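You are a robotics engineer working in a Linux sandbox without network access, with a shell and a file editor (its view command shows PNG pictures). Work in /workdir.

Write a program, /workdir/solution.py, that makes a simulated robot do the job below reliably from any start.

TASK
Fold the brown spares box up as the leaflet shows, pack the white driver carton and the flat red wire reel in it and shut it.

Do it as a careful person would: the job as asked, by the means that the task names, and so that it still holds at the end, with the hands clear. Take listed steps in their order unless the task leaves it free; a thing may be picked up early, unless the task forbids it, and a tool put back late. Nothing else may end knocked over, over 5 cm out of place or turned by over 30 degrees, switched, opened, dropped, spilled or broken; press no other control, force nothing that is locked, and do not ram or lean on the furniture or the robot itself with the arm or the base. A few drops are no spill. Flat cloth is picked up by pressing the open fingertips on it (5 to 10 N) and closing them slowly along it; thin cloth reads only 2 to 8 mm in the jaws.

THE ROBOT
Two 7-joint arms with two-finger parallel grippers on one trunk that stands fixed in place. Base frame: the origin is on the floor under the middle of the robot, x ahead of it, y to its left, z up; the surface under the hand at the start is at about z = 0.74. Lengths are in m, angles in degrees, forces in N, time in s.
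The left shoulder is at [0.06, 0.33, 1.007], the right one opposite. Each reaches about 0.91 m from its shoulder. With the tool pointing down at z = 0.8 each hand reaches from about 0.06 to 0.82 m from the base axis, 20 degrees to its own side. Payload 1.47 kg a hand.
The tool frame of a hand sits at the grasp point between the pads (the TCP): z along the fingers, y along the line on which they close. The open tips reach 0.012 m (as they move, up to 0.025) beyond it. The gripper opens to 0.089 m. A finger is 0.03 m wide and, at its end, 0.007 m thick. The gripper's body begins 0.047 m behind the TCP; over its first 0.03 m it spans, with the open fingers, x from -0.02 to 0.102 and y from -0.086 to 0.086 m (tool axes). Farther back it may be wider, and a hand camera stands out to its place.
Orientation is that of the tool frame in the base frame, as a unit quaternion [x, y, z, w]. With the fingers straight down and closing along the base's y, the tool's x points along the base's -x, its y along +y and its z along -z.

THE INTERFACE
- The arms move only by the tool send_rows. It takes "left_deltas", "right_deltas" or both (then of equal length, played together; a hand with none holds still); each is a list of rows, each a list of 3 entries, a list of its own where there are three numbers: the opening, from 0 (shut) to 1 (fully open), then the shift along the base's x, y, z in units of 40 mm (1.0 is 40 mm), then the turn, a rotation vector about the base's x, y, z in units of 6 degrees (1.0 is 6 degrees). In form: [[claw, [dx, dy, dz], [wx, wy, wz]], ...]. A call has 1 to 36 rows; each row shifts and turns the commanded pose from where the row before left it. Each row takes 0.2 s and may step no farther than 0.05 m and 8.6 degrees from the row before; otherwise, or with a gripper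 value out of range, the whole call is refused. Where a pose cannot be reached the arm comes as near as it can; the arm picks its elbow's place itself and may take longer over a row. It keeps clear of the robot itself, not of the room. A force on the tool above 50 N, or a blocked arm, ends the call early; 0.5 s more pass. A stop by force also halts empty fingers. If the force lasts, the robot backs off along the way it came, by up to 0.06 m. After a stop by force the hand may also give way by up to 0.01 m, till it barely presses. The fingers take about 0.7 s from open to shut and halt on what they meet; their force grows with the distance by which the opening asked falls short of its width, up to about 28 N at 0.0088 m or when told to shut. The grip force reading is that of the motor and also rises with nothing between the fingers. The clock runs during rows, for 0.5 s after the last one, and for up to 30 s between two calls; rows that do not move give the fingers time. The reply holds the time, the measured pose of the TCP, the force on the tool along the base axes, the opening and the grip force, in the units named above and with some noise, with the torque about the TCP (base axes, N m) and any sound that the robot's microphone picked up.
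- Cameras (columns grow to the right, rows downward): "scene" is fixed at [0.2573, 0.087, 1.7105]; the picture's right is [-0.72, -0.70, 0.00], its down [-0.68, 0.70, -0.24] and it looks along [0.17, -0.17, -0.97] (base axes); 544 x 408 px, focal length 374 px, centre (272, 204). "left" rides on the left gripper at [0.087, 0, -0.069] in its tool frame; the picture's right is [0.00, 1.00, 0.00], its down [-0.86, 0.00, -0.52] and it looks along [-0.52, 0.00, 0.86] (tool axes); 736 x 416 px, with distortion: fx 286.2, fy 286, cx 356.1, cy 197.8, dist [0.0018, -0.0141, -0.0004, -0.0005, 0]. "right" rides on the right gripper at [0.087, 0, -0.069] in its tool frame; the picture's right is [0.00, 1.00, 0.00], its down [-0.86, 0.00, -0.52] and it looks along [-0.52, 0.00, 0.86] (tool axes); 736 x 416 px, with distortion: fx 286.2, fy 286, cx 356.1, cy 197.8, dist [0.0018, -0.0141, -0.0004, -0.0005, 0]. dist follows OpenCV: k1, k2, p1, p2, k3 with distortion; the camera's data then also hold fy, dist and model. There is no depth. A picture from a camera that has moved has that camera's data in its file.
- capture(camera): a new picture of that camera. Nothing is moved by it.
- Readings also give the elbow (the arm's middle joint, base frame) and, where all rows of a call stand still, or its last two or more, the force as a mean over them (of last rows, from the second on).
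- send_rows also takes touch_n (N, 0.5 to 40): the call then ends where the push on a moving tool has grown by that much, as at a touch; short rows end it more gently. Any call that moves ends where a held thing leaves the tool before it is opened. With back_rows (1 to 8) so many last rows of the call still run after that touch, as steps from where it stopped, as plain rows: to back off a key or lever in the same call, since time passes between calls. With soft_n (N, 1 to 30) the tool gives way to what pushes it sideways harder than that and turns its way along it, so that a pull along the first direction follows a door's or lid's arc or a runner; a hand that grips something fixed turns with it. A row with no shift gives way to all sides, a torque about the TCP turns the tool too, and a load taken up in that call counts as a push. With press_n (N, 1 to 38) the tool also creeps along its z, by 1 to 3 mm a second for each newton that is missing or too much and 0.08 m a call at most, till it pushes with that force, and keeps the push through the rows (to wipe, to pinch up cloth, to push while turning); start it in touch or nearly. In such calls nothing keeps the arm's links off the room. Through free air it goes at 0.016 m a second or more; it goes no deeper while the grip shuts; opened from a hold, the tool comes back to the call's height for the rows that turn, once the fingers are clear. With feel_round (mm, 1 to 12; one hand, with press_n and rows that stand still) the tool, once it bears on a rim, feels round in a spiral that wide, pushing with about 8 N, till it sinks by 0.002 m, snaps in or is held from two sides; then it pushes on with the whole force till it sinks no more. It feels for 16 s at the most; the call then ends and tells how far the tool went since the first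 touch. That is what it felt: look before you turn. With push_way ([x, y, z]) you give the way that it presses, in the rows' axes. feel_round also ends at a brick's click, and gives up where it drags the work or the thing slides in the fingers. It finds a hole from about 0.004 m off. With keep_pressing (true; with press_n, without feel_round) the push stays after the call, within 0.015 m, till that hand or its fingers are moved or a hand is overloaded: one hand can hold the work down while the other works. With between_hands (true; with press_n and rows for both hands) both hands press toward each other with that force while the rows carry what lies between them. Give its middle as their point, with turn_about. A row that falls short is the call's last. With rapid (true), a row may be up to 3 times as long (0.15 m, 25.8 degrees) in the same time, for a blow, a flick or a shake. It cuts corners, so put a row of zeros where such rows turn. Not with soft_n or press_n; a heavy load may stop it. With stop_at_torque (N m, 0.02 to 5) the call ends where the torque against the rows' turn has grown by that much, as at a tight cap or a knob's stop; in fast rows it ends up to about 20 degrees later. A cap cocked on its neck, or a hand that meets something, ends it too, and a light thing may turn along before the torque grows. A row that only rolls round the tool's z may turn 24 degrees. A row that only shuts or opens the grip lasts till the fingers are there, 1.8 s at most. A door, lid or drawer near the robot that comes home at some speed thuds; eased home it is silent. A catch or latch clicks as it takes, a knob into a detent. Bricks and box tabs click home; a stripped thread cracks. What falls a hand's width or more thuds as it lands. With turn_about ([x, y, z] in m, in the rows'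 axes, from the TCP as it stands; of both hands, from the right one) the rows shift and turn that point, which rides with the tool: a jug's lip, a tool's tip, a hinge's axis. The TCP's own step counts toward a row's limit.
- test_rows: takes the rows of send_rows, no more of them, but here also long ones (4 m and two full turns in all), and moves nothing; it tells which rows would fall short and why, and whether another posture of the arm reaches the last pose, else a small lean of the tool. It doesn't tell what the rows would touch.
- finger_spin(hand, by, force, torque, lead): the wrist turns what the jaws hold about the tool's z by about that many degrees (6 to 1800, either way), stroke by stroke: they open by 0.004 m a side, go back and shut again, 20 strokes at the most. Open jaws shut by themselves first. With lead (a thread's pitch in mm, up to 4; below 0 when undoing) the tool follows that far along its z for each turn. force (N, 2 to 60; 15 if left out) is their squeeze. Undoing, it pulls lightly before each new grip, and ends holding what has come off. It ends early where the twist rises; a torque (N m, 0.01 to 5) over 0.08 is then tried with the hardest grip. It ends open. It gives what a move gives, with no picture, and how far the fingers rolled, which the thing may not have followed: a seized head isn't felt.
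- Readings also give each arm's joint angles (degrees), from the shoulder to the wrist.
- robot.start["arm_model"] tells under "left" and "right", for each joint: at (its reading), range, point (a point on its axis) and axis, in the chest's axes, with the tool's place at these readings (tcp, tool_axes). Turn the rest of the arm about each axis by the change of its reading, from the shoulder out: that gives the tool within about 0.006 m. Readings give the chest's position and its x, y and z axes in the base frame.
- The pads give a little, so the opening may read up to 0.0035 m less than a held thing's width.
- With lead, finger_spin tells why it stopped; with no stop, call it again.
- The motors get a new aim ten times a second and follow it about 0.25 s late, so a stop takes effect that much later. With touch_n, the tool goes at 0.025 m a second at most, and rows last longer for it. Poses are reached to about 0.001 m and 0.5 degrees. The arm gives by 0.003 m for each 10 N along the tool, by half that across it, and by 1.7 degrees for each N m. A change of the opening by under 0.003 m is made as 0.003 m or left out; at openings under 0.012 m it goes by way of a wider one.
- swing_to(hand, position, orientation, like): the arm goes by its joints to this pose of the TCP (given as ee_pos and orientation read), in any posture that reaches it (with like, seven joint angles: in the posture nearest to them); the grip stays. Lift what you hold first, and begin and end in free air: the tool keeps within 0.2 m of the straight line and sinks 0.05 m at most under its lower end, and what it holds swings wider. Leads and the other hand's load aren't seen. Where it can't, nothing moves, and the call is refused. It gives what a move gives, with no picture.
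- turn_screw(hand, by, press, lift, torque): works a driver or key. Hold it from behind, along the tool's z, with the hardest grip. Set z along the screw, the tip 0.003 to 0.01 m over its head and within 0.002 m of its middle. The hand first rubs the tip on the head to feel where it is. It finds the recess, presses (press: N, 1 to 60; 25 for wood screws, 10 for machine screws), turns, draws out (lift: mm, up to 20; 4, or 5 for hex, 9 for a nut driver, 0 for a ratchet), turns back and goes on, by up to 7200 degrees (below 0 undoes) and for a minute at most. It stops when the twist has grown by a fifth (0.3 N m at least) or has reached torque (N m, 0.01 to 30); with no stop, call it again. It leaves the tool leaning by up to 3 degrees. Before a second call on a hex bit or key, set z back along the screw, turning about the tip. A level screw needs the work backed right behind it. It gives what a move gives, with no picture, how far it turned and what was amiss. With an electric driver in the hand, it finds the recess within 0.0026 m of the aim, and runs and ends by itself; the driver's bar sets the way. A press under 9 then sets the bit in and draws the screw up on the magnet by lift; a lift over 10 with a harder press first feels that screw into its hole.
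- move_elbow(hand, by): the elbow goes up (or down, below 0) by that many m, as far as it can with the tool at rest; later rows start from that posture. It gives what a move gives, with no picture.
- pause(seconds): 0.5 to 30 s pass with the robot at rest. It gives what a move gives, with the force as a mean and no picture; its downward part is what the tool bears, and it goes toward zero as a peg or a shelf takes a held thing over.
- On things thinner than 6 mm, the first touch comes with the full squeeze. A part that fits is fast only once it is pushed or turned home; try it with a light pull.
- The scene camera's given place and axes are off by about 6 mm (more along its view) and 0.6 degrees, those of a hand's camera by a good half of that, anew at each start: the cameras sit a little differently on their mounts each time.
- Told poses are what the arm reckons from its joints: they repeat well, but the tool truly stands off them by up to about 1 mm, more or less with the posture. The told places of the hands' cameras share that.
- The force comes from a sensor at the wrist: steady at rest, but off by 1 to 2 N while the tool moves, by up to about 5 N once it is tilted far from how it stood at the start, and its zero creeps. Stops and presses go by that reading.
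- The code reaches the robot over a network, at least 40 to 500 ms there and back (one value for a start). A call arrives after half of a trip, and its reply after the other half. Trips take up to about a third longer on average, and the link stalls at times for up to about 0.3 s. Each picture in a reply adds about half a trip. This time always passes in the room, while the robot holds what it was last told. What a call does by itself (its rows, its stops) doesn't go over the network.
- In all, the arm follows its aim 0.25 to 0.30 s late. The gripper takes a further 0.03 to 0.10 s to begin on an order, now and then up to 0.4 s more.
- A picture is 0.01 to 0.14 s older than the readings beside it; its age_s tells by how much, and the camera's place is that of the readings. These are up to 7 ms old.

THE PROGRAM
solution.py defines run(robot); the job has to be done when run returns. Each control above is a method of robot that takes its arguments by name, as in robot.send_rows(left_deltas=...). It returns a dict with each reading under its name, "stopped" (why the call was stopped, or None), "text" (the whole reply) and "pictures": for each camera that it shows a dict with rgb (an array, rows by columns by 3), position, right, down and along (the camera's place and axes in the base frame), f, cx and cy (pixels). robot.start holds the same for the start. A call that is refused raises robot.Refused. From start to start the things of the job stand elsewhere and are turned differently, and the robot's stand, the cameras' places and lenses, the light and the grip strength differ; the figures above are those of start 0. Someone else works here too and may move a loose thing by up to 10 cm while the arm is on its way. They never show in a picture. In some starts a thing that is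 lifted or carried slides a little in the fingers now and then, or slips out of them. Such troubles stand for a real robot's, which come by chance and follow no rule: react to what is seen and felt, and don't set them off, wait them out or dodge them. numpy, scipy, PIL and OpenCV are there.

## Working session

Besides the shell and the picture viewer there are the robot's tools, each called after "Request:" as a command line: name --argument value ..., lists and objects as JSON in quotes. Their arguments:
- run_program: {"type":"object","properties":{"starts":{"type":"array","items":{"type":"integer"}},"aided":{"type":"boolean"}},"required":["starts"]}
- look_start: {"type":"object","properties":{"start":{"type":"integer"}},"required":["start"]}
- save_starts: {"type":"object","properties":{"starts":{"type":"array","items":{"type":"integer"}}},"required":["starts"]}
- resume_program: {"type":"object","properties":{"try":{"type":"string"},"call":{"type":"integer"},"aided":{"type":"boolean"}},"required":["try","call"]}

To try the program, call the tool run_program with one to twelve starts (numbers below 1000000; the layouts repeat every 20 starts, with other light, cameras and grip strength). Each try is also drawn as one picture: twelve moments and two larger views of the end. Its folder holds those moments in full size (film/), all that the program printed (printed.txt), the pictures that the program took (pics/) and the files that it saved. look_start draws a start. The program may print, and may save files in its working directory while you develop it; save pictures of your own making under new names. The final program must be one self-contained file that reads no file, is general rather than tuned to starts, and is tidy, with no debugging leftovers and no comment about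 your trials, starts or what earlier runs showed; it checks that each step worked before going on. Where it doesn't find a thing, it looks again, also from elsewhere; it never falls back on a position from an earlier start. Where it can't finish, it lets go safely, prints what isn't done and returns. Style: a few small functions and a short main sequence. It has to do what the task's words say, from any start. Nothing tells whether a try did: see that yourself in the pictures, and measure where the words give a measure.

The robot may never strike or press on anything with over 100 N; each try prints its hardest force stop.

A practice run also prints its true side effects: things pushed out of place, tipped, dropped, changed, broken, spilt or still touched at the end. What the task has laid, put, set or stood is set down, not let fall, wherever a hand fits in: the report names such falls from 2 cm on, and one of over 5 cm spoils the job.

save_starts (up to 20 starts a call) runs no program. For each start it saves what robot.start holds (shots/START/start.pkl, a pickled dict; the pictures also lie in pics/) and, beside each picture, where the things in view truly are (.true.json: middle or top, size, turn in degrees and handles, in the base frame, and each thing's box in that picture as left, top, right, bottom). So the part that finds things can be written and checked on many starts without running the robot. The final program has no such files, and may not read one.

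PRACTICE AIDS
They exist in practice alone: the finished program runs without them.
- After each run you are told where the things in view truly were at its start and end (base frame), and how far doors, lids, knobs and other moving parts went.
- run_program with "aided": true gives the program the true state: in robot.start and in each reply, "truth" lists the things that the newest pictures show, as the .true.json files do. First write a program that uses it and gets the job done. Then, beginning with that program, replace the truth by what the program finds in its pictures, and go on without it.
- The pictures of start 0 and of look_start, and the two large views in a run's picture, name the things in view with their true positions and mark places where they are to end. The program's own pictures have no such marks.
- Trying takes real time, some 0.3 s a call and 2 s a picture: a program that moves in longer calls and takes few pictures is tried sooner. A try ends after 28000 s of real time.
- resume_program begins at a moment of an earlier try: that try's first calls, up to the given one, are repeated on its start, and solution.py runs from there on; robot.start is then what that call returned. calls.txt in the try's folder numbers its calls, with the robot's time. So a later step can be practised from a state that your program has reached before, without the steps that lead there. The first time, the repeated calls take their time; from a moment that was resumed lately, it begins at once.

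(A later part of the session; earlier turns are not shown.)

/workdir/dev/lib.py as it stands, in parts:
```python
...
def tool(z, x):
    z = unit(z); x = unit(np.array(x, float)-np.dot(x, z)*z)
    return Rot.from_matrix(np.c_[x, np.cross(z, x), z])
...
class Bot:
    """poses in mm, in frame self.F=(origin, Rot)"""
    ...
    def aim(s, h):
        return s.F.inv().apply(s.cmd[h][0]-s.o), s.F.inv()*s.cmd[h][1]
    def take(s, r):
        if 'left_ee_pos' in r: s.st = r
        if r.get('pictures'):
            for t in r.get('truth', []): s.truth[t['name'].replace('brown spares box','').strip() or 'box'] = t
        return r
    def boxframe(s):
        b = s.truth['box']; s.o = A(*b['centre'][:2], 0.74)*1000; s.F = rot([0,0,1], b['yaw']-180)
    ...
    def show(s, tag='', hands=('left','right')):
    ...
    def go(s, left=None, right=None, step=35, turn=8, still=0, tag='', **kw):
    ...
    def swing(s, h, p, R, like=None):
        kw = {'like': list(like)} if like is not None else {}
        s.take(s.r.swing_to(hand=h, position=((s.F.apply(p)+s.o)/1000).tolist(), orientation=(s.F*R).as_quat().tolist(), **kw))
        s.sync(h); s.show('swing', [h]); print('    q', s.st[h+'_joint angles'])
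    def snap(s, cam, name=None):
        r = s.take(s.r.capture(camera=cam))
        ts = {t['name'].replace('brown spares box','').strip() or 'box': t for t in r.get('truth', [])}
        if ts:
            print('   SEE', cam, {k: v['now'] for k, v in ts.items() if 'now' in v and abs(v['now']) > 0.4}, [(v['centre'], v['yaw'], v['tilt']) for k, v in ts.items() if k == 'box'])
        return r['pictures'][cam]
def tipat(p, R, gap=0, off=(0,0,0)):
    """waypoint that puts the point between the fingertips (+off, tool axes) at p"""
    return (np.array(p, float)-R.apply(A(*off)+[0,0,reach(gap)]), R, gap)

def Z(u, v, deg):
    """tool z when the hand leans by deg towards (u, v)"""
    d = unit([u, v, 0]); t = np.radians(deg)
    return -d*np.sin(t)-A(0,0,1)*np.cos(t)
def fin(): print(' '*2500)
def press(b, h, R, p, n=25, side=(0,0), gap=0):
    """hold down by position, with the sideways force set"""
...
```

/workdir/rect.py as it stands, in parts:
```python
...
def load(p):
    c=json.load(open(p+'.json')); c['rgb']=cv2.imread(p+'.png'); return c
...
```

```bash
cd /workdir; ls; ls dev runs tmp; cat dev/lib.py; cat dev/e5.py; cat mk last
```

```text
__pycache__
dev
film
fitk.py
geo.py
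kin.py
last
mk
pics
rect.py
runs
shots
solution.py
start0
tmp
dev:
e1.py
e2.py
e3.py
e4.py
e5.py
lib.py

runs:
002_start0
003_start0
004_start0
005_start0
006_start0
007_start0
008_start0
009_start0
010_start0
011_start0
012_start0
013_start0
014_start0
015_start0
016_start0

tmp:
a.png
b.png
g.py
m0.png
m1.png
r20.png
r22.png
r25.png
t.py
import numpy as np, cv2, json
from scipy.spatial.transform import Rotation as Rot, Slerp
np.set_printoptions(precision=1, suppress=True, linewidth=200)
A = lambda *x: np.array(x, float)
def unit(v): v = np.array(v, float); return v/np.linalg.norm(v)
def tool(z, x):
    z = unit(z); x = unit(np.array(x, float)-np.dot(x, z)*z)
    return Rot.from_matrix(np.c_[x, np.cross(z, x), z])
def rot(axis, deg): return Rot.from_rotvec(unit(axis)*deg, degrees=True)
def reach(gap):
    s = (gap/2-9)/55
    return 12+55*np.sqrt(1-s*s)-42.04
class Bot:
    """poses in mm, in frame self.F=(origin, Rot)"""
    def __init__(s, robot):
        s.r = robot; s.st = robot.start; s.o = A(0,0,0); s.F = Rot.identity(); s.truth = {}
        s.gap = {h: min(89, s.st[h+'_opening']*1000) for h in ('left','right')}
        s.take(s.st); s.cmd = {}; s.hold = set()
        for h in ('left','right'): s.sync(h)
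    def sync(s, h):
        p = A(*s.st[h+'_ee_pos'])*1000; R = Rot.from_quat(s.st[h+'_orientation'])
        f = R.inv().apply(s.st.get(h+'_mean force', s.st[h+'_ft_force']))
        if np.linalg.norm(f) > 2: p = p-R.apply(f*[0.15,0.15,0.33])
        s.cmd[h] = (p, R)
    def aim(s, h):
        return s.F.inv().apply(s.cmd[h][0]-s.o), s.F.inv()*s.cmd[h][1]
    def take(s, r):
        if 'left_ee_pos' in r: s.st = r
        if r.get('pictures'):
            for t in r.get('truth', []): s.truth[t['name'].replace('brown spares box','').strip() or 'box'] = t
        return r
    def boxframe(s):
        b = s.truth['box']; s.o = A(*b['centre'][:2], 0.74)*1000; s.F = rot([0,0,1], b['yaw']-180)
    def pose(s, h):
        return s.F.inv().apply(A(*s.st[h+'_ee_pos'])*1000-s.o), s.F.inv()*Rot.from_quat(s.st[h+'_orientation'])
    def force(s, h):
        return s.F.inv().apply(s.st.get(h+'_mean force', s.st[h+'_ft_force']))
    def show(s, tag='', hands=('left','right')):
        out = f"[{s.st['time_s']:.1f}] {tag}"
        for h in hands:
            p, R = s.pose(h); g = s.st[h+'_opening']*1000
            out += f" | {h[0]} tip{p+R.apply([0,0,reach(g)])} F{s.force(h)} g{g:.1f}"
        if s.st.get('stopped'): out += ' STOP '+str(s.st['stopped'])[:90]
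        for l in s.st['text'].split('\n'):
            if 'sound' in l or 'hear' in l or 'short' in l: out += ' <<'+l
        print(out)
    def rows(s, h, pts, step, turn, counts=None):
        p, R = s.aim(h); g = s.gap[h]; out = []; ns = []
        for i, (q, Q, g1) in enumerate(pts):
            g1 = g if g1 is None else g1; Q = R if Q is None else Q; q = p if q is None else np.array(q, float)
            d = s.F.apply(q-p); w = s.F.apply((Q*R.inv()).as_rotvec(degrees=True))
            n = counts[i] if counts else int(max(np.ceil(np.linalg.norm(d)/step), np.ceil(np.linalg.norm(w)/turn), 1))
            ns.append(n)
            for k in range(n): out.append([float(np.clip((g+(g1-g)*(k+1)/n)/88.7,0,1)), (d/n/40).tolist(), (w/n/6).tolist()])
            p, R, g = q, Q, g1
        return out, ns, g
    def go(s, left=None, right=None, step=35, turn=8, still=0, tag='', **kw):
        paths = {h: v for h, v in (('left', left), ('right', right)) if v}
        counts = None
        if len(paths) == 2:
            counts = np.max([s.rows(h, v, step, turn)[1] for h, v in paths.items()], 0).tolist()
        R = {}
        for h, v in paths.items():
            R[h], _, s.gap[h] = s.rows(h, v, step, turn, counts)
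            R[h] += [[R[h][-1][0], [0,0,0], [0,0,0]]]*still
        n = len(R[h])
        for o in s.hold:
            if o not in R and not ('press_n' in kw or 'soft_n' in kw): R[o] = [[min(1, s.gap[o]/88.7), [0,0,0], [0,0,0]]]*n
        for i in range(0, n, 36):
            s.take(s.r.send_rows(**{h+'_deltas': v[i:i+36] for h, v in R.items()}, **kw))
            for h, v in R.items():
                p, Q = s.cmd[h]
                for r in v[i:i+36]: p = p+A(*r[1])*40; Q = Rot.from_rotvec(A(*r[2])*6, degrees=True)*Q
                s.cmd[h] = (p, Q)
                if h in paths and (s.st['stopped'] or 'press_n' in kw or 'soft_n' in kw or 'short' in s.st['text']): s.sync(h)
            if s.st['stopped']: break
        if still >= 2 and not s.st['stopped'] and not kw:
            for h in R: print('#LOG', json.dumps([h, s.st[h+'_joint angles'], s.st[h+'_ee_pos'], s.st[h+'_orientation'], s.cmd[h][0].round(2).tolist(), s.cmd[h][1].as_quat().round(5).tolist(), s.st.get(h+'_mean force'), s.st[h+'_ft_torque'], s.gap[h]]))
        s.show(tag, sorted(R))
        return s.st
    def swing(s, h, p, R, like=None):
        kw = {'like': list(like)} if like is not None else {}
        s.take(s.r.swing_to(hand=h, position=((s.F.apply(p)+s.o)/1000).tolist(), orientation=(s.F*R).as_quat().tolist(), **kw))
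        s.sync(h); s.show('swing', [h]); print('    q', s.st[h+'_joint angles'])
    def snap(s, cam, name=None):
        r = s.take(s.r.capture(camera=cam))
        ts = {t['name'].replace('brown spares box','').strip() or 'box': t for t in r.get('truth', [])}
        if ts:
            print('   SEE', cam, {k: v['now'] for k, v in ts.items() if 'now' in v and abs(v['now']) > 0.4}, [(v['centre'], v['yaw'], v['tilt']) for k, v in ts.items() if k == 'box'])
        return r['pictures'][cam]
def tipat(p, R, gap=0, off=(0,0,0)):
    """waypoint that puts the point between the fingertips (+off, tool axes) at p"""
    return (np.array(p, float)-R.apply(A(*off)+[0,0,reach(gap)]), R, gap)

def Z(u, v, deg):
    """tool z when the hand leans by deg towards (u, v)"""
    d = unit([u, v, 0]); t = np.radians(deg)
    return -d*np.sin(t)-A(0,0,1)*np.cos(t)
def fin(): print(' '*2500)
def press(b, h, R, p, n=25, side=(0,0), gap=0):
    """hold down by position, with the sideways force set"""
    b.hold.discard(h)
    b.go(**{h: [tipat([p[0],p[1],p[2]+12], R, gap)]})
    b.go(**{h: [tipat([p[0],p[1],p[2]-8], R, gap)]}, step=2, touch_n=4)
    for i in range(3):
        e = b.force(h)-A(*side, n)
        b.go(**{h: [(b.aim(h)[0]+e*[0.15,0.15,0.33], None, None)]}, step=3, still=2)
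    b.hold.add(h)
def run(robot):
    b = Bot(robot); b.boxframe()
    # drag the blank toward the robot and square it
    RL = tool(Z(0,1,0), [-1,0,0])
    b.swing('left', *tipat([0,-20,120], RL, 88)[:2])
    b.go(left=[tipat([0,-20,12], RL, 88)], still=2)
    b.go(left=[tipat([0,-20,-3], RL, 88)], step=2, touch_n=4)
    b.go(left=[(None,None,None)], still=4, press_n=8)
    p, R = b.aim('left')
    b.go(left=[(p+[-55,0,0], rot([0,0,1],11)*R, None)], step=6, press_n=8)
    b.go(left=[(b.aim('left')[0]+[0,0,120], None, None)])
    b.snap('left'); b.boxframe()
    RL = tool(Z(0,1,0), [-1,0,0]); RR = tool(Z(0,1,0), [1,0,0])
    TL = lambda u, z: tipat([u,0,z], RL, 0, (15,0,0))
    TR = lambda u, z: tipat([-u,0,z], RR, 0, (15,0,0))
    b.go(left=[TL(152,100)])
    b.swing('right', *TR(152,100)[:2])
    b.go(left=[TL(152,8)], right=[TR(152,8)], still=3)
    b.go(left=[TL(151,-1)], right=[TR(151,-0.5)], step=2, still=2)
    for u0 in np.arange(146,130,-2.0):
        b.go(left=[TL(u0,-1)], right=[TR(u0,-0.5)], step=2, still=2, tag=f'push {u0}')
        if b.force('right')[0] < -18: break
    r = u0-91.5
    for th0, th1 in ((0,10),(10,20),(20,30),(30,45),(45,60)):
        P = [(91.5+r*np.cos(t), 0.5+(r+6)*np.sin(t)) for t in np.radians(np.linspace(th0,th1,4)[1:])]
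        b.go(left=[TL(*p) for p in P], right=[TR(*p) for p in P], step=5, still=2, tag=f'lift {th1}')
        b.snap('right')
    b.go(left=[TL(165,60)], right=[TR(165,60)], step=5, still=2)
    b.snap('right')
    b.snap('left')
    fin()
#!/bin/bash
cd /workdir; cat dev/lib.py $(for f in "$@"; do echo dev/$f.py; done) > solution.py; python3 -m py_compile solution.py
#!/bin/bash
cd /workdir; d=$(ls -d runs/* | sort -V | tail -1); echo $d; grep -v -e '^#LOG' -e '^ *$' $d/printed.txt | cut -c1-${2:-210} | tail -${1:-60}
```

View /workdir/start0/pics/000_scene.png

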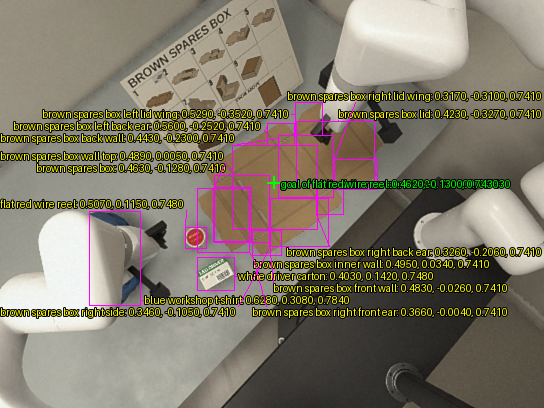

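View /workdir/tmp/r22.png

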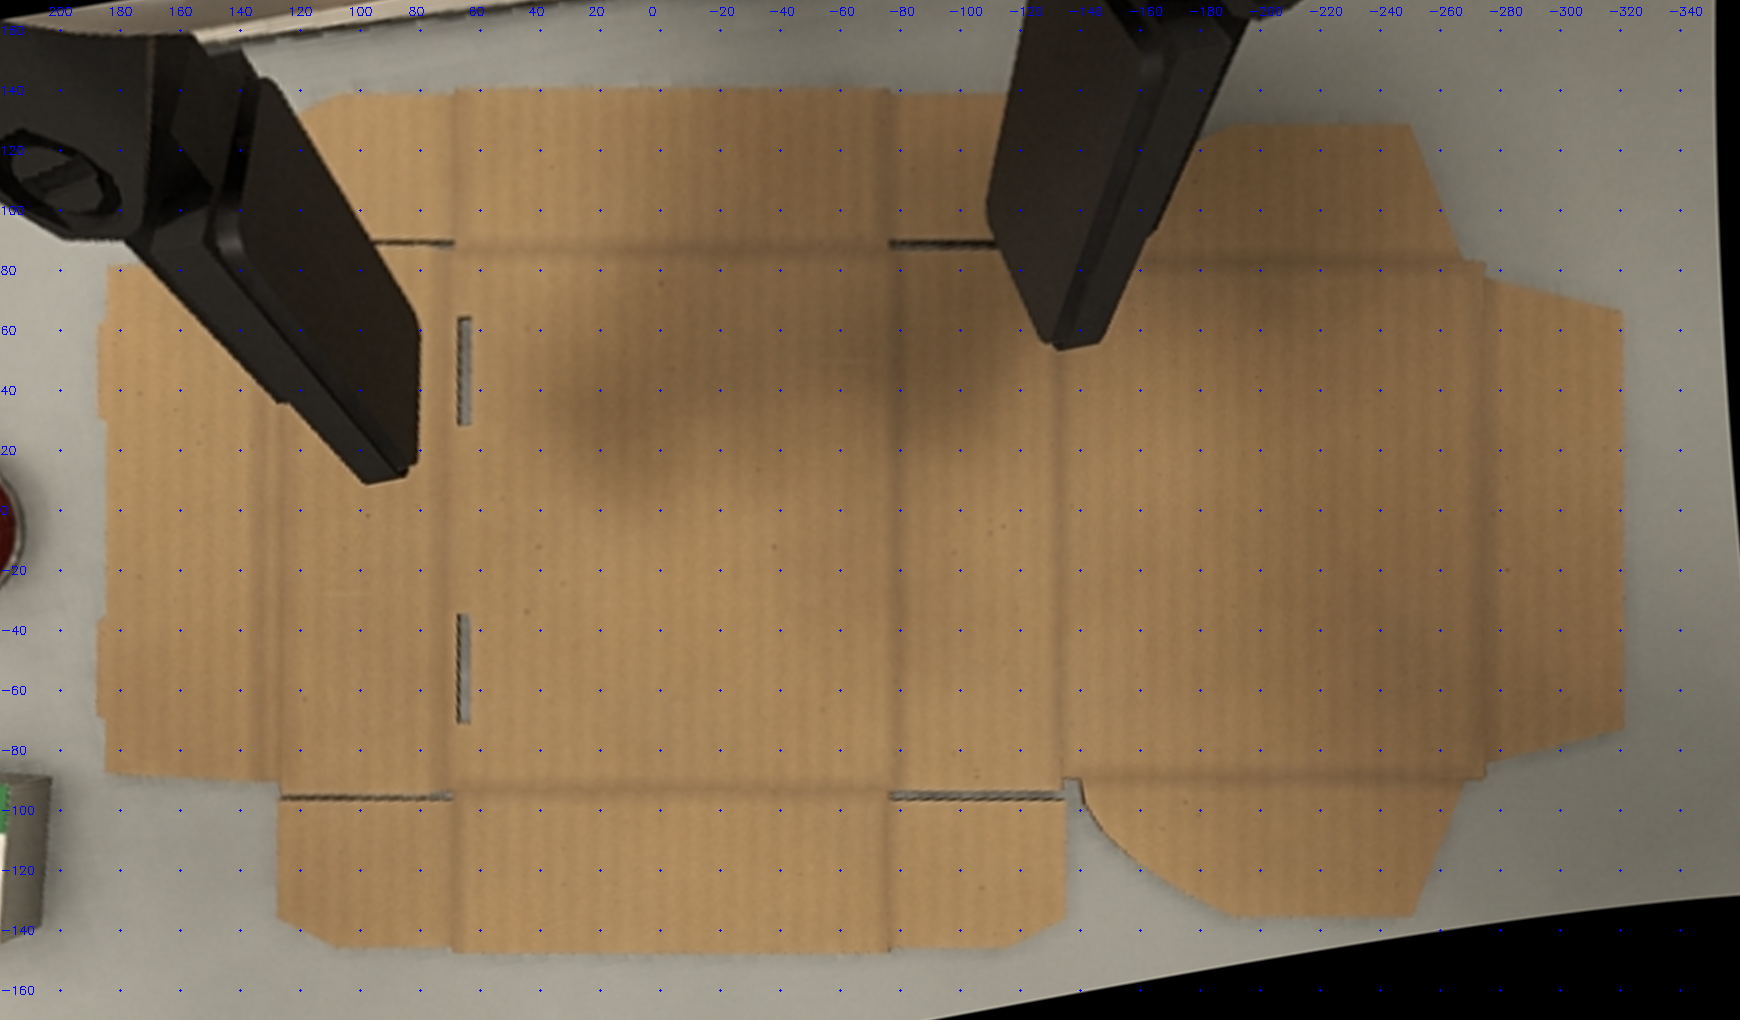

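```bash
cd /workdir; ls -la tmp pics film runs/*/pics | head -120; cat start0/pics/000_scene.json; python3 - <<'E'
import json,glob
t=json.load(open(glob.glob('shots/0/pics/*scene.true.json')[0]))
for x in (t if isinstance(t,list) else t.get('things',t)): print(x)
E
```

```text
-rwxr-xr-x 1 agent agent  319 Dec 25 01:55 film

pics:
total 8
drwxr-xr-x 2 agent agent 4096 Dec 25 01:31 .
drwxr-xr-x 9 agent agent 4096 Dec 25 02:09 ..

runs/002_start0/pics:
total 4240
drwxr-xr-x 2 agent agent   4096 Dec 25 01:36 .
drwxr-xr-x 4 agent agent   4096 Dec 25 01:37 ..
-rw-r--r-- 1 agent agent    275 Jan  1  1970 000_left.json
-rw-r--r-- 1 agent agent 426819 Jan  1  1970 000_left.png
-rw-r--r-- 1 agent agent    276 Jan  1  1970 000_right.json
-rw-r--r-- 1 agent agent 366917 Jan  1  1970 000_right.png
-rw-r--r-- 1 agent agent    197 Jan  1  1970 000_scene.json
-rw-r--r-- 1 agent agent 311102 Jan  1  1970 000_scene.png
-rw-r--r-- 1 agent agent    276 Jan  1  1970 003_right.json
-rw-r--r-- 1 agent agent 363671 Jan  1  1970 003_right.png
-rw-r--r-- 1 agent agent    276 Jan  1  1970 006_right.json
-rw-r--r-- 1 agent agent 349907 Jan  1  1970 006_right.png
-rw-r--r-- 1 agent agent    277 Jan  1  1970 008_right.json
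-rw-r--r-- 1 agent agent 358568 Jan  1  1970 008_right.png
-rw-r--r-- 1 agent agent    275 Jan  1  1970 011_right.json
-rw-r--r-- 1 agent agent 345515 Jan  1  1970 011_right.png
-rw-r--r-- 1 agent agent    273 Jan  1  1970 013_right.json
-rw-r--r-- 1 agent agent 363094 Jan  1  1970 013_right.png
-rw-r--r-- 1 agent agent    278 Jan  1  1970 016_right.json
-rw-r--r-- 1 agent agent 345220 Jan  1  1970 016_right.png
-rw-r--r-- 1 agent agent    278 Jan  1  1970 020_right.json
-rw-r--r-- 1 agent agent 337057 Jan  1  1970 020_right.png
-rw-r--r-- 1 agent agent    276 Jan  1  1970 022_right.json
-rw-r--r-- 1 agent agent 348081 Jan  1  1970 022_right.png
-rw-r--r-- 1 agent agent    276 Jan  1  1970 025_right.json
-rw-r--r-- 1 agent agent 346650 Jan  1  1970 025_right.png

runs/003_start0/pics:
total 4540
drwxr-xr-x 2 agent agent   4096 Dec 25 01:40 .
drwxr-xr-x 4 agent agent   4096 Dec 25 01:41 ..
-rw-r--r-- 1 agent agent    275 Jan  1  1970 000_left.json
-rw-r--r-- 1 agent agent 426819 Jan  1  1970 000_left.png
-rw-r--r-- 1 agent agent    276 Jan  1  1970 000_right.json
-rw-r--r-- 1 agent agent 366917 Jan  1  1970 000_right.png
-rw-r--r-- 1 agent agent    197 Jan  1  1970 000_scene.json
-rw-r--r-- 1 agent agent 311102 Jan  1  1970 000_scene.png
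-rw-r--r-- 1 agent agent    270 Jan  1  1970 004_left.json
-rw-r--r-- 1 agent agent 435451 Jan  1  1970 004_left.png
-rw-r--r-- 1 agent agent    269 Jan  1  1970 006_left.json
-rw-r--r-- 1 agent agent 430462 Jan  1  1970 006_left.png
-rw-r--r-- 1 agent agent    269 Jan  1  1970 010_left.json
-rw-r--r-- 1 agent agent 433661 Jan  1  1970 010_left.png
-rw-r--r-- 1 agent agent    270 Jan  1  1970 013_left.json
-rw-r--r-- 1 agent agent 431754 Jan  1  1970 013_left.png
-rw-r--r-- 1 agent agent    269 Jan  1  1970 017_left.json
-rw-r--r-- 1 agent agent 433514 Jan  1  1970 017_left.png
-rw-r--r-- 1 agent agent    269 Jan  1  1970 019_left.json
-rw-r--r-- 1 agent agent 436050 Jan  1  1970 019_left.png
-rw-r--r-- 1 agent agent    271 Jan  1  1970 022_left.json
-rw-r--r-- 1 agent agent 437881 Jan  1  1970 022_left.png
-rw-r--r-- 1 agent agent    269 Jan  1  1970 024_left.json
-rw-r--r-- 1 agent agent 433346 Jan  1  1970 024_left.png

runs/004_start0/pics:
total 3040
drwxr-xr-x 2 agent agent   4096 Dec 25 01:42 .
drwxr-xr-x 4 agent agent   4096 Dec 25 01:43 ..
-rw-r--r-- 1 agent agent    275 Jan  1  1970 000_left.json
-rw-r--r-- 1 agent agent 426819 Jan  1  1970 000_left.png
-rw-r--r-- 1 agent agent    276 Jan  1  1970 000_right.json
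-rw-r--r-- 1 agent agent 366917 Jan  1  1970 000_right.png
-rw-r--r-- 1 agent agent    197 Jan  1  1970 000_scene.json
-rw-r--r-- 1 agent agent 311102 Jan  1  1970 000_scene.png
-rw-r--r-- 1 agent agent    197 Jan  1  1970 014_scene.json
-rw-r--r-- 1 agent agent 306136 Jan  1  1970 014_scene.png
-rw-r--r-- 1 agent agent    282 Jan  1  1970 016_left.json
-rw-r--r-- 1 agent agent 409833 Jan  1  1970 016_left.png
-rw-r--r-- 1 agent agent    282 Jan  1  1970 018_left.json
-rw-r--r-- 1 agent agent 410895 Jan  1  1970 018_left.png
-rw-r--r-- 1 agent agent    282 Jan  1  1970 021_left.json
-rw-r--r-- 1 agent agent 411989 Jan  1  1970 021_left.png
-rw-r--r-- 1 agent agent    282 Jan  1  1970 023_left.json
-rw-r--r-- 1 agent agent 412951 Jan  1  1970 023_left.png

runs/005_start0/pics:
total 2436
drwxr-xr-x 2 agent agent   4096 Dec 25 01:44 .
drwxr-xr-x 4 agent agent   4096 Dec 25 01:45 ..
-rw-r--r-- 1 agent agent    275 Jan  1  1970 000_left.json
-rw-r--r-- 1 agent agent 426819 Jan  1  1970 000_left.png
-rw-r--r-- 1 agent agent    276 Jan  1  1970 000_right.json
-rw-r--r-- 1 agent agent 366917 Jan  1  1970 000_right.png
-rw-r--r-- 1 agent agent    197 Jan  1  1970 000_scene.json
-rw-r--r-- 1 agent agent 311102 Jan  1  1970 000_scene.png
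-rw-r--r-- 1 agent agent    278 Jan  1  1970 022_right.json
-rw-r--r-- 1 agent agent 325664 Jan  1  1970 022_right.png
-rw-r--r-- 1 agent agent    280 Jan  1  1970 025_right.json
-rw-r--r-- 1 agent agent 326116 Jan  1  1970 025_right.png
-rw-r--r-- 1 agent agent    279 Jan  1  1970 041_right.json
-rw-r--r-- 1 agent agent 346467 Jan  1  1970 041_right.png
-rw-r--r-- 1 agent agent    281 Jan  1  1970 044_right.json
-rw-r--r-- 1 agent agent 341487 Jan  1  1970 044_right.png

runs/006_start0/pics:
total 2392
drwxr-xr-x 2 agent agent   4096 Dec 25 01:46 .
drwxr-xr-x 4 agent agent   4096 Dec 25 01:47 ..
-rw-r--r-- 1 agent agent    275 Jan  1  1970 000_left.json
-rw-r--r-- 1 agent agent 426819 Jan  1  1970 000_left.png
-rw-r--r-- 1 agent agent    276 Jan  1  1970 000_right.json
-rw-r--r-- 1 agent agent 366917 Jan  1  1970 000_right.png
-rw-r--r-- 1 agent agent    197 Jan  1  1970 000_scene.json
-rw-r--r-- 1 agent agent 311102 Jan  1  1970 000_scene.png
-rw-r--r-- 1 agent agent    275 Jan  1  1970 020_right.json
-rw-r--r-- 1 agent agent 327896 Jan  1  1970 020_right.png
-rw-r--r-- 1 agent agent    278 Jan  1  1970 023_right.json
-rw-r--r-- 1 agent agent 334203 Jan  1  1970 023_right.png
-rw-r--r-- 1 agent agent    278 Jan  1  1970 040_right.json
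-rw-r--r-- 1 agent agent 314408 Jan  1  1970 040_right.png
-rw-r--r-- 1 agent agent    282 Jan  1  1970 043_right.json
{"position": [0.2573, 0.087, 1.7105], "right": [-0.7161, -0.698, 0.0], "down": [-0.6776, 0.6953, -0.2395], "along": [0.1672, -0.1715, -0.9709], "f": 374.0, "cx": 272.0, "cy": 204.0, "age_s": 0.083}{'name': 'brown spares box', 'centre': [0.463, -0.128, 0.741], 'size': [0.183, 0.153, 0.003], 'yaw': 169.0, 'tilt': 0, 'foot_top_z': [0.74, 0.743], 'box': [232, 145, 317, 229]}
{'name': 'white driver carton', 'centre': [0.403, 0.142, 0.748], 'size': [0.08, 0.052, 0.016], 'yaw': -105.0, 'tilt': 0, 'foot_top_z': [0.74, 0.756], 'box': [197, 257, 234, 290]}
{'name': 'brown spares box inside', 'top': [0.462, -0.13, 0.743], 'size': [0.156, 0.116], 'yaw': 169.0}
{'name': 'flat red wire reel', 'centre': [0.507, 0.115, 0.748], 'size': [0.052, 0.052, 0.016], 'yaw': -106.0, 'tilt': 0, 'foot_top_z': [0.74, 0.756], 'box': [185, 227, 206, 248]}
{'name': 'blue workshop t-shirt', 'centre': [0.628, 0.308, 0.784], 'corners': [[0.543, 0.409, 0.742], [0.565, 0.232, 0.801], [0.718, 0.237, 0.743], [0.692, 0.455, 0.747]], 'top_z': 0.884, 'own_corners': [[0.722, 0.316, 0.744], [0.618, 0.289, 0.742], [0.708, 0.437, 0.752], [0.697, 0.248, 0.741]], 'lies_open': 0.12, 'neck': [0.517, 0.34, 0.744], 'box': [89, 211, 140, 305]}
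{'name': 'brown spares box inner wall', 'centre': [0.495, 0.034, 0.741], 'handles': [[0.498, 0.053, 0.741]], 'moves': 'turns', 'axis': [0.98, -0.19, 0.0], 'pivot': [0.489, 0.008, 0.741], 'now': -0.0, 'shut_open': [90.0, 0.0], 'box': [197, 188, 249, 252]}
{'name': 'brown spares box wall top', 'centre': [0.489, 0.005, 0.741], 'moves': 'turns', 'axis': [0.98, -0.19, 0.0], 'pivot': [0.488, 0.001, 0.741], 'now': -0.0, 'shut_open': [90.0, 0.0], 'box': [213, 187, 251, 241]}
{'name': 'brown spares box back wall', 'centre': [0.443, -0.23, 0.741], 'moves': 'turns', 'axis': [-0.98, 0.19, 0.0], 'pivot': [0.448, -0.203, 0.741], 'now': -0.0, 'shut_open': [90.0, 0.0], 'box': [278, 135, 333, 197]}
{'name': 'brown spares box right back ear', 'centre': [0.326, -0.206, 0.741], 'handles': [[0.326, -0.229, 0.741]], 'moves': 'turns', 'axis': [-0.98, 0.19, 0.0], 'pivot': [0.331, -0.177, 0.741], 'now': 0.0, 'shut_open': [90.0, 0.0], 'box': [316, 188, 343, 214]}
{'name': 'brown spares box lid', 'centre': [0.423, -0.327, 0.741], 'moves': 'turns', 'axis': [-0.98, 0.19, 0.0], 'pivot': [0.437, -0.257, 0.741], 'now': 0.0, 'shut_open': [90.0, 0.0], 'box': [296, 121, 374, 185]}
{'name': 'brown spares box front wall', 'centre': [0.483, -0.026, 0.741], 'moves': 'turns', 'axis': [0.98, -0.19, 0.0], 'pivot': [0.478, -0.053, 0.741], 'now': -0.0, 'shut_open': [90.0, 0.0], 'box': [214, 175, 269, 242]}
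{'name': 'brown spares box right lid wing', 'centre': [0.317, -0.31, 0.741], 'handles': [[0.297, -0.319, 0.741]], 'moves': 'turns', 'axis': [0.19, 0.98, 0.0], 'pivot': [0.338, -0.311, 0.741], 'now': 0.0, 'shut_open': [90.0, 0.0], 'box': [334, 159, 377, 189]}
{'name': 'brown spares box right front ear', 'centre': [0.366, -0.004, 0.741], 'handles': [[0.374, 0.017, 0.741]], 'moves': 'turns', 'axis': [0.98, -0.19, 0.0], 'pivot': [0.359, -0.033, 0.741], 'now': -0.0, 'shut_open': [90.0, 0.0], 'box': [252, 230, 281, 255]}
{'name': 'brown spares box right side', 'centre': [0.346, -0.105, 0.741], 'moves': 'turns', 'axis': [0.19, 0.98, 0.0], 'pivot': [0.373, -0.11, 0.741], 'now': -0.0, 'shut_open': [90.0, 0.0], 'box': [270, 198, 328, 246]}
{'name': 'brown spares box left back ear', 'centre': [0.56, -0.252, 0.741], 'handles': [[0.545, -0.272, 0.741]], 'moves': 'turns', 'axis': [-0.98, 0.19, 0.0], 'pivot': [0.566, -0.223, 0.741], 'now': 0.0, 'shut_open': [90.0, 0.0], 'box': [267, 123, 294, 145]}
{'name': 'brown spares box left lid wing', 'centre': [0.529, -0.352, 0.741], 'handles': [[0.544, -0.368, 0.741]], 'moves': 'turns', 'axis': [-0.19, -0.98, 0.0], 'pivot': [0.509, -0.344, 0.741], 'now': 0.0, 'shut_open': [90.0, 0.0], 'box': [295, 102, 322, 135]}
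```

```bash
cd /workdir; tail -8 runs/016_start0/calls.txt | cut -c1-200; ./last 45 230; cat film
```

```text
22 40.1 s capture
23 42.1 s send_rows
24 42.5 s capture
25 44.5 s send_rows
26 44.9 s capture
27 48.6 s send_rows
28 49.0 s capture
29 49.5 s capture
runs/016_start0
[3.0] swing | l tip[ -0.1 -20.2 119.7] F[0.1 0.1 0.1] g88.7
    q [33.3, 36.6, 22.6, 84.3, -15.2, 62.0, -132.2]
[5.1]  | l tip[ -0.1 -20.2  12.7] F[ 0.3 -0.  -0.2] g88.7
[7.7]  | l tip[  0.2 -20.8   2.3] F[0.3 0.2 0.8] g88.7 STOP stopped in row 8 (left hand): the force on the tool changed by as much as was asked; the c
[9.5]  | l tip[  0.5 -21.2   2.3] F[-1.6  1.   7. ] g89.1
[12.4]  | l tip[-50.8 -21.6   1.5] F[2.9 0.8 7.6] g89.8
[13.7]  | l tip[-55.4 -20.   56. ] F[-0.2  0.3 -0.2] g88.1 STOP stopped in row 3 (left hand): the held thing left the tool; the commanded pose is now the  <<left hand out of reach, approached as far as the arm can: row 3 (row 3: t
   SEE left {} [([0.419, -0.123, 0.741], 174.0, 0)]
[16.3]  | l tip[165.6  -1.   99.9] F[-0.  -0.6  0.3] g0.0
[20.6] swing | r tip[-166.9   -0.1  112.2] F[-0.1 -0.  -0.3] g88.7
    q [0.3, -38.6, 50.7, 157.9, 36.2, 54.7, 27.2]
[22.6]  | l tip[166.3  -0.3   7.7] F[ 0.2 -0.1 -0.2] g0.0 | r tip[-167.     0.2    8.1] F[-0.1  0.  -0.5] g0.0
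[24.9]  | l tip[165.9  -0.8  -0.6] F[-0.5 -0.   0.6] g0.0 | r tip[-166.5    0.5    0.5] F[-1.5 -1.5  4.5] g0.0
[26.3] push 146.0 | l tip[163.3  -0.   -0.4] F[-0.8  0.2  1.4] g0.0 | r tip[-164.1    0.2    0.7] F[-0.2 -0.5 -0.3] g0.0 STOP stopped in row 3 (right hand): the force on the tool passed its limit at 50 N (the reading
[27.8] push 144.0 | l tip[162.4   0.2  -0.5] F[ 0.5 -0.   0.1] g0.0 | r tip[-161.2    0.8    0.6] F[-1.1 -0.   0. ] g0.0 STOP stopped in row 4 (right hand): the force on the tool passed its limit at 50 N (the reading
[29.7] push 142.0 | l tip[162.4   1.8   1.1] F[ 8.2 -0.1  0. ] g0.0 | r tip[-160.8    0.4    0.5] F[-12.3  -1.5  10.6] g0.0
[31.3] push 140.0 | l tip[162.4   3.1   2.2] F[ 9.6 -0.   0.1] g0.0 | r tip[-160.8    0.2    0.6] F[-17.5  -1.   13.2] g0.0
[33.0] push 138.0 | l tip[162.7   4.    2.9] F[13.6 -0.1  0.1] g0.0 | r tip[-160.7    0.3    0.6] F[-21.8  -2.5  17. ] g0.0
[34.9] lift 10 | l tip[163.1   4.1  14. ] F[14.4  0.3  0.2] g0.0 | r tip[-159.9   -1.8    6.5] F[-14.9  -0.3  -0.6] g0.0
   SEE right {'right side': 2.4, 'left side': 2.0, 'back wall': -1.2} [([0.421, -0.122, 0.749], 175.0, 2)]
[37.3] lift 20 | l tip[162.3   4.8  22.7] F[15.8  0.3  0.1] g0.0 | r tip[-158.1   -2.1   15.1] F[-16.7  -0.6  -0.8] g0.0
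   SEE right {'right side': 12.3, 'left side': 14.6, 'back wall': -0.8} [([0.422, -0.122, 0.748], 175.0, 1)]
[39.7] lift 30 | l tip[156.6   2.7  34.3] F[11.9  0.2  4.7] g0.0 | r tip[-153.    -1.5   24.1] F[-13.5  -0.5  -0.2] g0.0
   SEE right {'right side': 13.7, 'left side': 41.2, 'back wall': 0.6, 'left lid wing': 0.5} [([0.426, -0.124, 0.746], 175.0, 3)]
[42.1] lift 45 | l tip[147.8   1.2  47.9] F[8.6 0.2 8.8] g0.0 | r tip[-145.3   -1.4   35.1] F[-12.3  -0.3   0.8] g0.0
   SEE right {'right side': 13.7, 'left side': 65.7, 'back wall': 1.5, 'left lid wing': 1.0} [([0.432, -0.125, 0.75], 175.0, 5)]
[44.5] lift 60 | l tip[134.   -0.9  55.6] F[ 3.3  0.4 10.1] g0.0 | r tip[-132.6   -1.4   44.5] F[-7.4  0.2  0.2] g0.0
   SEE right {'right side': 8.2, 'left side': 97.3, 'left back ear': -0.7, 'back wall': 2.0, 'front wall': 1.0} [([0.445, -0.127, 0.755], 174.0, 9)]
[48.6]  | l tip[179.1  -0.2  59.6] F[-0.   0.1  0.2] g0.0 | r tip[-179.    -0.    59.4] F[-0.2 -0.1 -0.2] g0.0
   SEE right {'left side': 50.2, 'left back ear': -0.7, 'right back ear': 0.6, 'left lid wing': 1.3} [([0.413, -0.129, 0.741], 177.0, 0)]
   SEE left {'left side': 50.2, 'left back ear': -0.7, 'right back ear': 0.6, 'left lid wing': 1.3} [([0.413, -0.129, 0.741], 177.0, 0)]
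#!/usr/bin/env python3
import sys,glob,cv2,numpy as np,re
d=sorted(glob.glob('/workdir/runs/*'),key=lambda s:int(re.search(r'runs/(\d+)',s).group(1)))[-1] if len(sys.argv)<2 else glob.glob('/workdir/runs/'+sys.argv[1]+'*')[0]
fs=sorted(glob.glob(d+'/film/*.png')); ims=[cv2.imread(f) for f in fs]
print(d,ims[0].shape)
```

```bash
cd /workdir; cat > dev/e6.py <<'E'
def run(robot):
    b = Bot(robot); b.snap('right'); b.boxframe()
    b.go(left=[(b.aim('left')[0]+[-20,100,100],None,None)], right=[(b.aim('right')[0]+[0,-50,100],None,None)])
    RL = tool(Z(1,0,10), [1,0,0]); RR = tool(Z(-1,-0.5,15), [0,-1,0])
    b.swing('left', *tipat([150,0,130], RL)[:2])
    b.swing('right', *tipat([-30,-20,100], RR)[:2])
    press(b, 'right', RR, [-30,-20,3], 30)
    def TL(th, r=46):
        t = np.radians(th)
        return tipat([91.5+r*np.cos(t)+1.5*np.sin(t), 0, 1.5+r*np.sin(t)-1.5*np.cos(t)], RL, 0, (-15,0,0))
    b.go(left=[tipat([150,0,30], RL, 0, (-15,0,0))])
    cur = 50
    for th, wait in ((110,0),(110,20),(130,0),(150,0),(165,0),(178,0)):
        b.go(left=[TL(t) for t in np.arange(cur-10, th+.1, 1)[::-1][::10][::-1]], step=10, still=3, tag=f'to {th}')
        if wait: b.take(robot.pause(seconds=wait)); b.show('waited')
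        b.snap('left')
        b.go(left=[TL(t) for t in np.arange(th-10, 0.6*(th-14)-20, -10)], step=10, still=3, tag='back')
        b.snap('left'); cur = 0.6*(th-14)
    b.take(robot.pause(seconds=30)); b.snap('left')
    b.take(robot.pause(seconds=30)); b.snap('left')
    fin()
E
./mk e6
```

```text
(no output)
```

Request:
resume_program --try "016_start0" --call 29 --aided true

```text
start 0: the program crashed; ended at 53 s after 3 calls; force stops 2, the hardest at 50 N; side effects: none; picture: runs/017_start0/film.png
truly, at the start (base frame, m): brown spares box middle [0.463, -0.128, 0.741], turned 169.0 degrees; white driver carton middle [0.403, 0.142, 0.748], turned -105.0 degrees; brown spares box inside top [0.462, -0.13, 0.743], turned 169.0 degrees; flat red wire reel middle [0.507, 0.115, 0.748], turned -106.0 degrees; blue workshop t-shirt middle [0.628, 0.308, 0.784], its own corners (two of the hem, then the upper outer ends) [[0.722, 0.316, 0.744], [0.618, 0.289, 0.742], [0.708, 0.437, 0.752], [0.697, 0.248, 0.741]], the middle of its top edge [0.517, 0.34, 0.744], 12% lying open; brown spares box inner wall middle [0.495, 0.034, 0.741], turned to -0.0 degrees (shut 90.0, open 0.0); brown spares box wall top middle [0.489, 0.005, 0.741], turned to -0.0 degrees (shut 90.0, open 0.0); brown spares box back wall middle [0.443, -0.23, 0.741], turned to -0.0 degrees (shut 90.0, open 0.0); brown spares box right back ear middle [0.326, -0.206, 0.741], turned to 0.0 degrees (shut 90.0, open 0.0); brown spares box lid middle [0.423, -0.327, 0.741], turned to 0.0 degrees (shut 90.0, open 0.0); brown spares box front wall middle [0.483, -0.026, 0.741], turned to -0.0 degrees (shut 90.0, open 0.0); brown spares box right lid wing middle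 [0.317, -0.31, 0.741], turned to 0.0 degrees (shut 90.0, open 0.0); brown spares box right front ear middle [0.366, -0.004, 0.741], turned to -0.0 degrees (shut 90.0, open 0.0); brown spares box right side middle [0.346, -0.105, 0.741], turned to -0.0 degrees (shut 90.0, open 0.0); brown spares box left back ear middle [0.56, -0.252, 0.741], turned to 0.0 degrees (shut 90.0, open 0.0); brown spares box left lid wing middle [0.529, -0.352, 0.741], turned to 0.0 degrees (shut 90.0, open 0.0)
truly, at the end (base frame, m): brown spares box middle [0.413, -0.129, 0.741], turned 177.0 degrees; white driver carton middle [0.403, 0.142, 0.748], turned -105.0 degrees; brown spares box inside top [0.413, -0.131, 0.743], turned 177.0 degrees; flat red wire reel middle [0.507, 0.115, 0.748], turned -106.0 degrees; brown spares box left front ear middle [0.527, -0.032, 0.763], turned to 0.0 degrees (shut 90.0, open 0.0); brown spares box right side middle [0.294, -0.123, 0.742], turned to 0.1 degrees (shut 90.0, open 0.0); brown spares box left side middle [0.522, -0.134, 0.763], turned to 50.2 degrees (shut 90.0, open 0.0); brown spares box right back ear middle [0.289, -0.226, 0.742], turned to 0.6 degrees (shut 90.0, open 0.0); brown spares box right front ear middle [0.299, -0.021, 0.742], turned to -0.0 degrees (shut 90.0, open 0.0); box leaflet middle [0.733, -0.211, 0.873], turned -94.0 degrees; brown spares box front wall middle [0.418, -0.025, 0.742], turned to 0.0 degrees (shut 90.0, open 0.0); brown spares box wall top middle [0.42, 0.006, 0.742], turned to -0.0 degrees (shut 90.0, open 0.0); brown spares box inner wall middle [0.421, 0.036, 0.742], turned to -0.0 degrees (shut 90.0, open 0.0); brown spares box right lid wing middle [0.295, -0.33, 0.742], turned to 0.0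 degrees (shut 90.0, open 0.0); brown spares box back wall middle [0.408, -0.233, 0.741], turned to 0.0 degrees (shut 90.0, open 0.0); brown spares box left back ear middle [0.517, -0.237, 0.762], turned to -0.7 degrees (shut 90.0, open 0.0)
truly, parts that move: brown spares box inner wall turns from 90 (shut) to 0 (open) degrees: -0 at the start, -0 to -0 on the way, -0 at the end; brown spares box wall top turns from 90 (shut) to 0 (open) degrees: -0 at the start, -0 to -0 on the way, -0 at the end; brown spares box back wall turns from 90 (shut) to 0 (open) degrees: -0 at the start, -1.2 to 2 on the way, 0 at the end; brown spares box right back ear turns from 90 (shut) to 0 (open) degrees: 0 at the start, 0 to 0.6 on the way, 0.6 at the end; brown spares box lid turns from 90 (shut) to 0 (open) degrees: 0 at the start, 0 to 0 on the way, -0 at the end; brown spares box front wall turns from 90 (shut) to 0 (open) degrees: -0 at the start, -0 to 1 on the way, 0 at the end; brown spares box right lid wing turns from 90 (shut) to 0 (open) degrees: 0 at the start, 0 to 0 on the way, 0 at the end; brown spares box right front ear turns from 90 (shut) to 0 (open) degrees: -0 at the start, -0 to -0 on the way, -0 at the end
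   SEE right {'left side': 50.2, 'left back ear': -0.7, 'right back ear': 0.6, 'left lid wing': 1.3} [([0.413, -0.129, 0.741], 177.0, 0)]
[52.3]  | l tip[165.2  96.3 160.8] F[-0.   0.1  0.4] g0.0 | r tip[-173.4  -34.2  160.4] F[-0.3 -0.  -0.1] g0.0
Traceback (most recent call last):
  File "solution.py", line 113, in run
    b.swing('left', *tipat([150,0,130], RL)[:2])
    ~~~~~~~^^^^^^^^^^^^^^^^^^^^^^^^^^^^^^^^^^^^^
  File "solution.py", line 83, in swing
    s.take(s.r.swing_to(hand=h, position=((s.F.apply(p)+s.o)/1000).tolist(), orientation=(s.F*R).as_quat().tolist(), **kw))
           ~~~~~~~~~~~~^^^^^^^^^^^^^^^^^^^^^^^^^^^^^^^^^^^^^^^^^^^^^^^^^^^^^^^^^^^^^^^^^^^^^^^^^^^^^^^^^^^^^^^^^^^^^^^^^^^
Refused: it found no way there; nothing moved
```

```bash
cd /workdir; ./last 60 230
```

```text
runs/017_start0
   SEE right {'left side': 50.2, 'left back ear': -0.7, 'right back ear': 0.6, 'left lid wing': 1.3} [([0.413, -0.129, 0.741], 177.0, 0)]
[52.3]  | l tip[165.2  96.3 160.8] F[-0.   0.1  0.4] g0.0 | r tip[-173.4  -34.2  160.4] F[-0.3 -0.  -0.1] g0.0
Traceback (most recent call last):
  File "solution.py", line 113, in run
    b.swing('left', *tipat([150,0,130], RL)[:2])
    ~~~~~~~^^^^^^^^^^^^^^^^^^^^^^^^^^^^^^^^^^^^^
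  File "solution.py", line 83, in swing
    s.take(s.r.swing_to(hand=h, position=((s.F.apply(p)+s.o)/1000).tolist(), orientation=(s.F*R).as_quat().tolist(), **kw))
           ~~~~~~~~~~~~^^^^^^^^^^^^^^^^^^^^^^^^^^^^^^^^^^^^^^^^^^^^^^^^^^^^^^^^^^^^^^^^^^^^^^^^^^^^^^^^^^^^^^^^^^^^^^^^^^^
Refused: it found no way there; nothing moved
```

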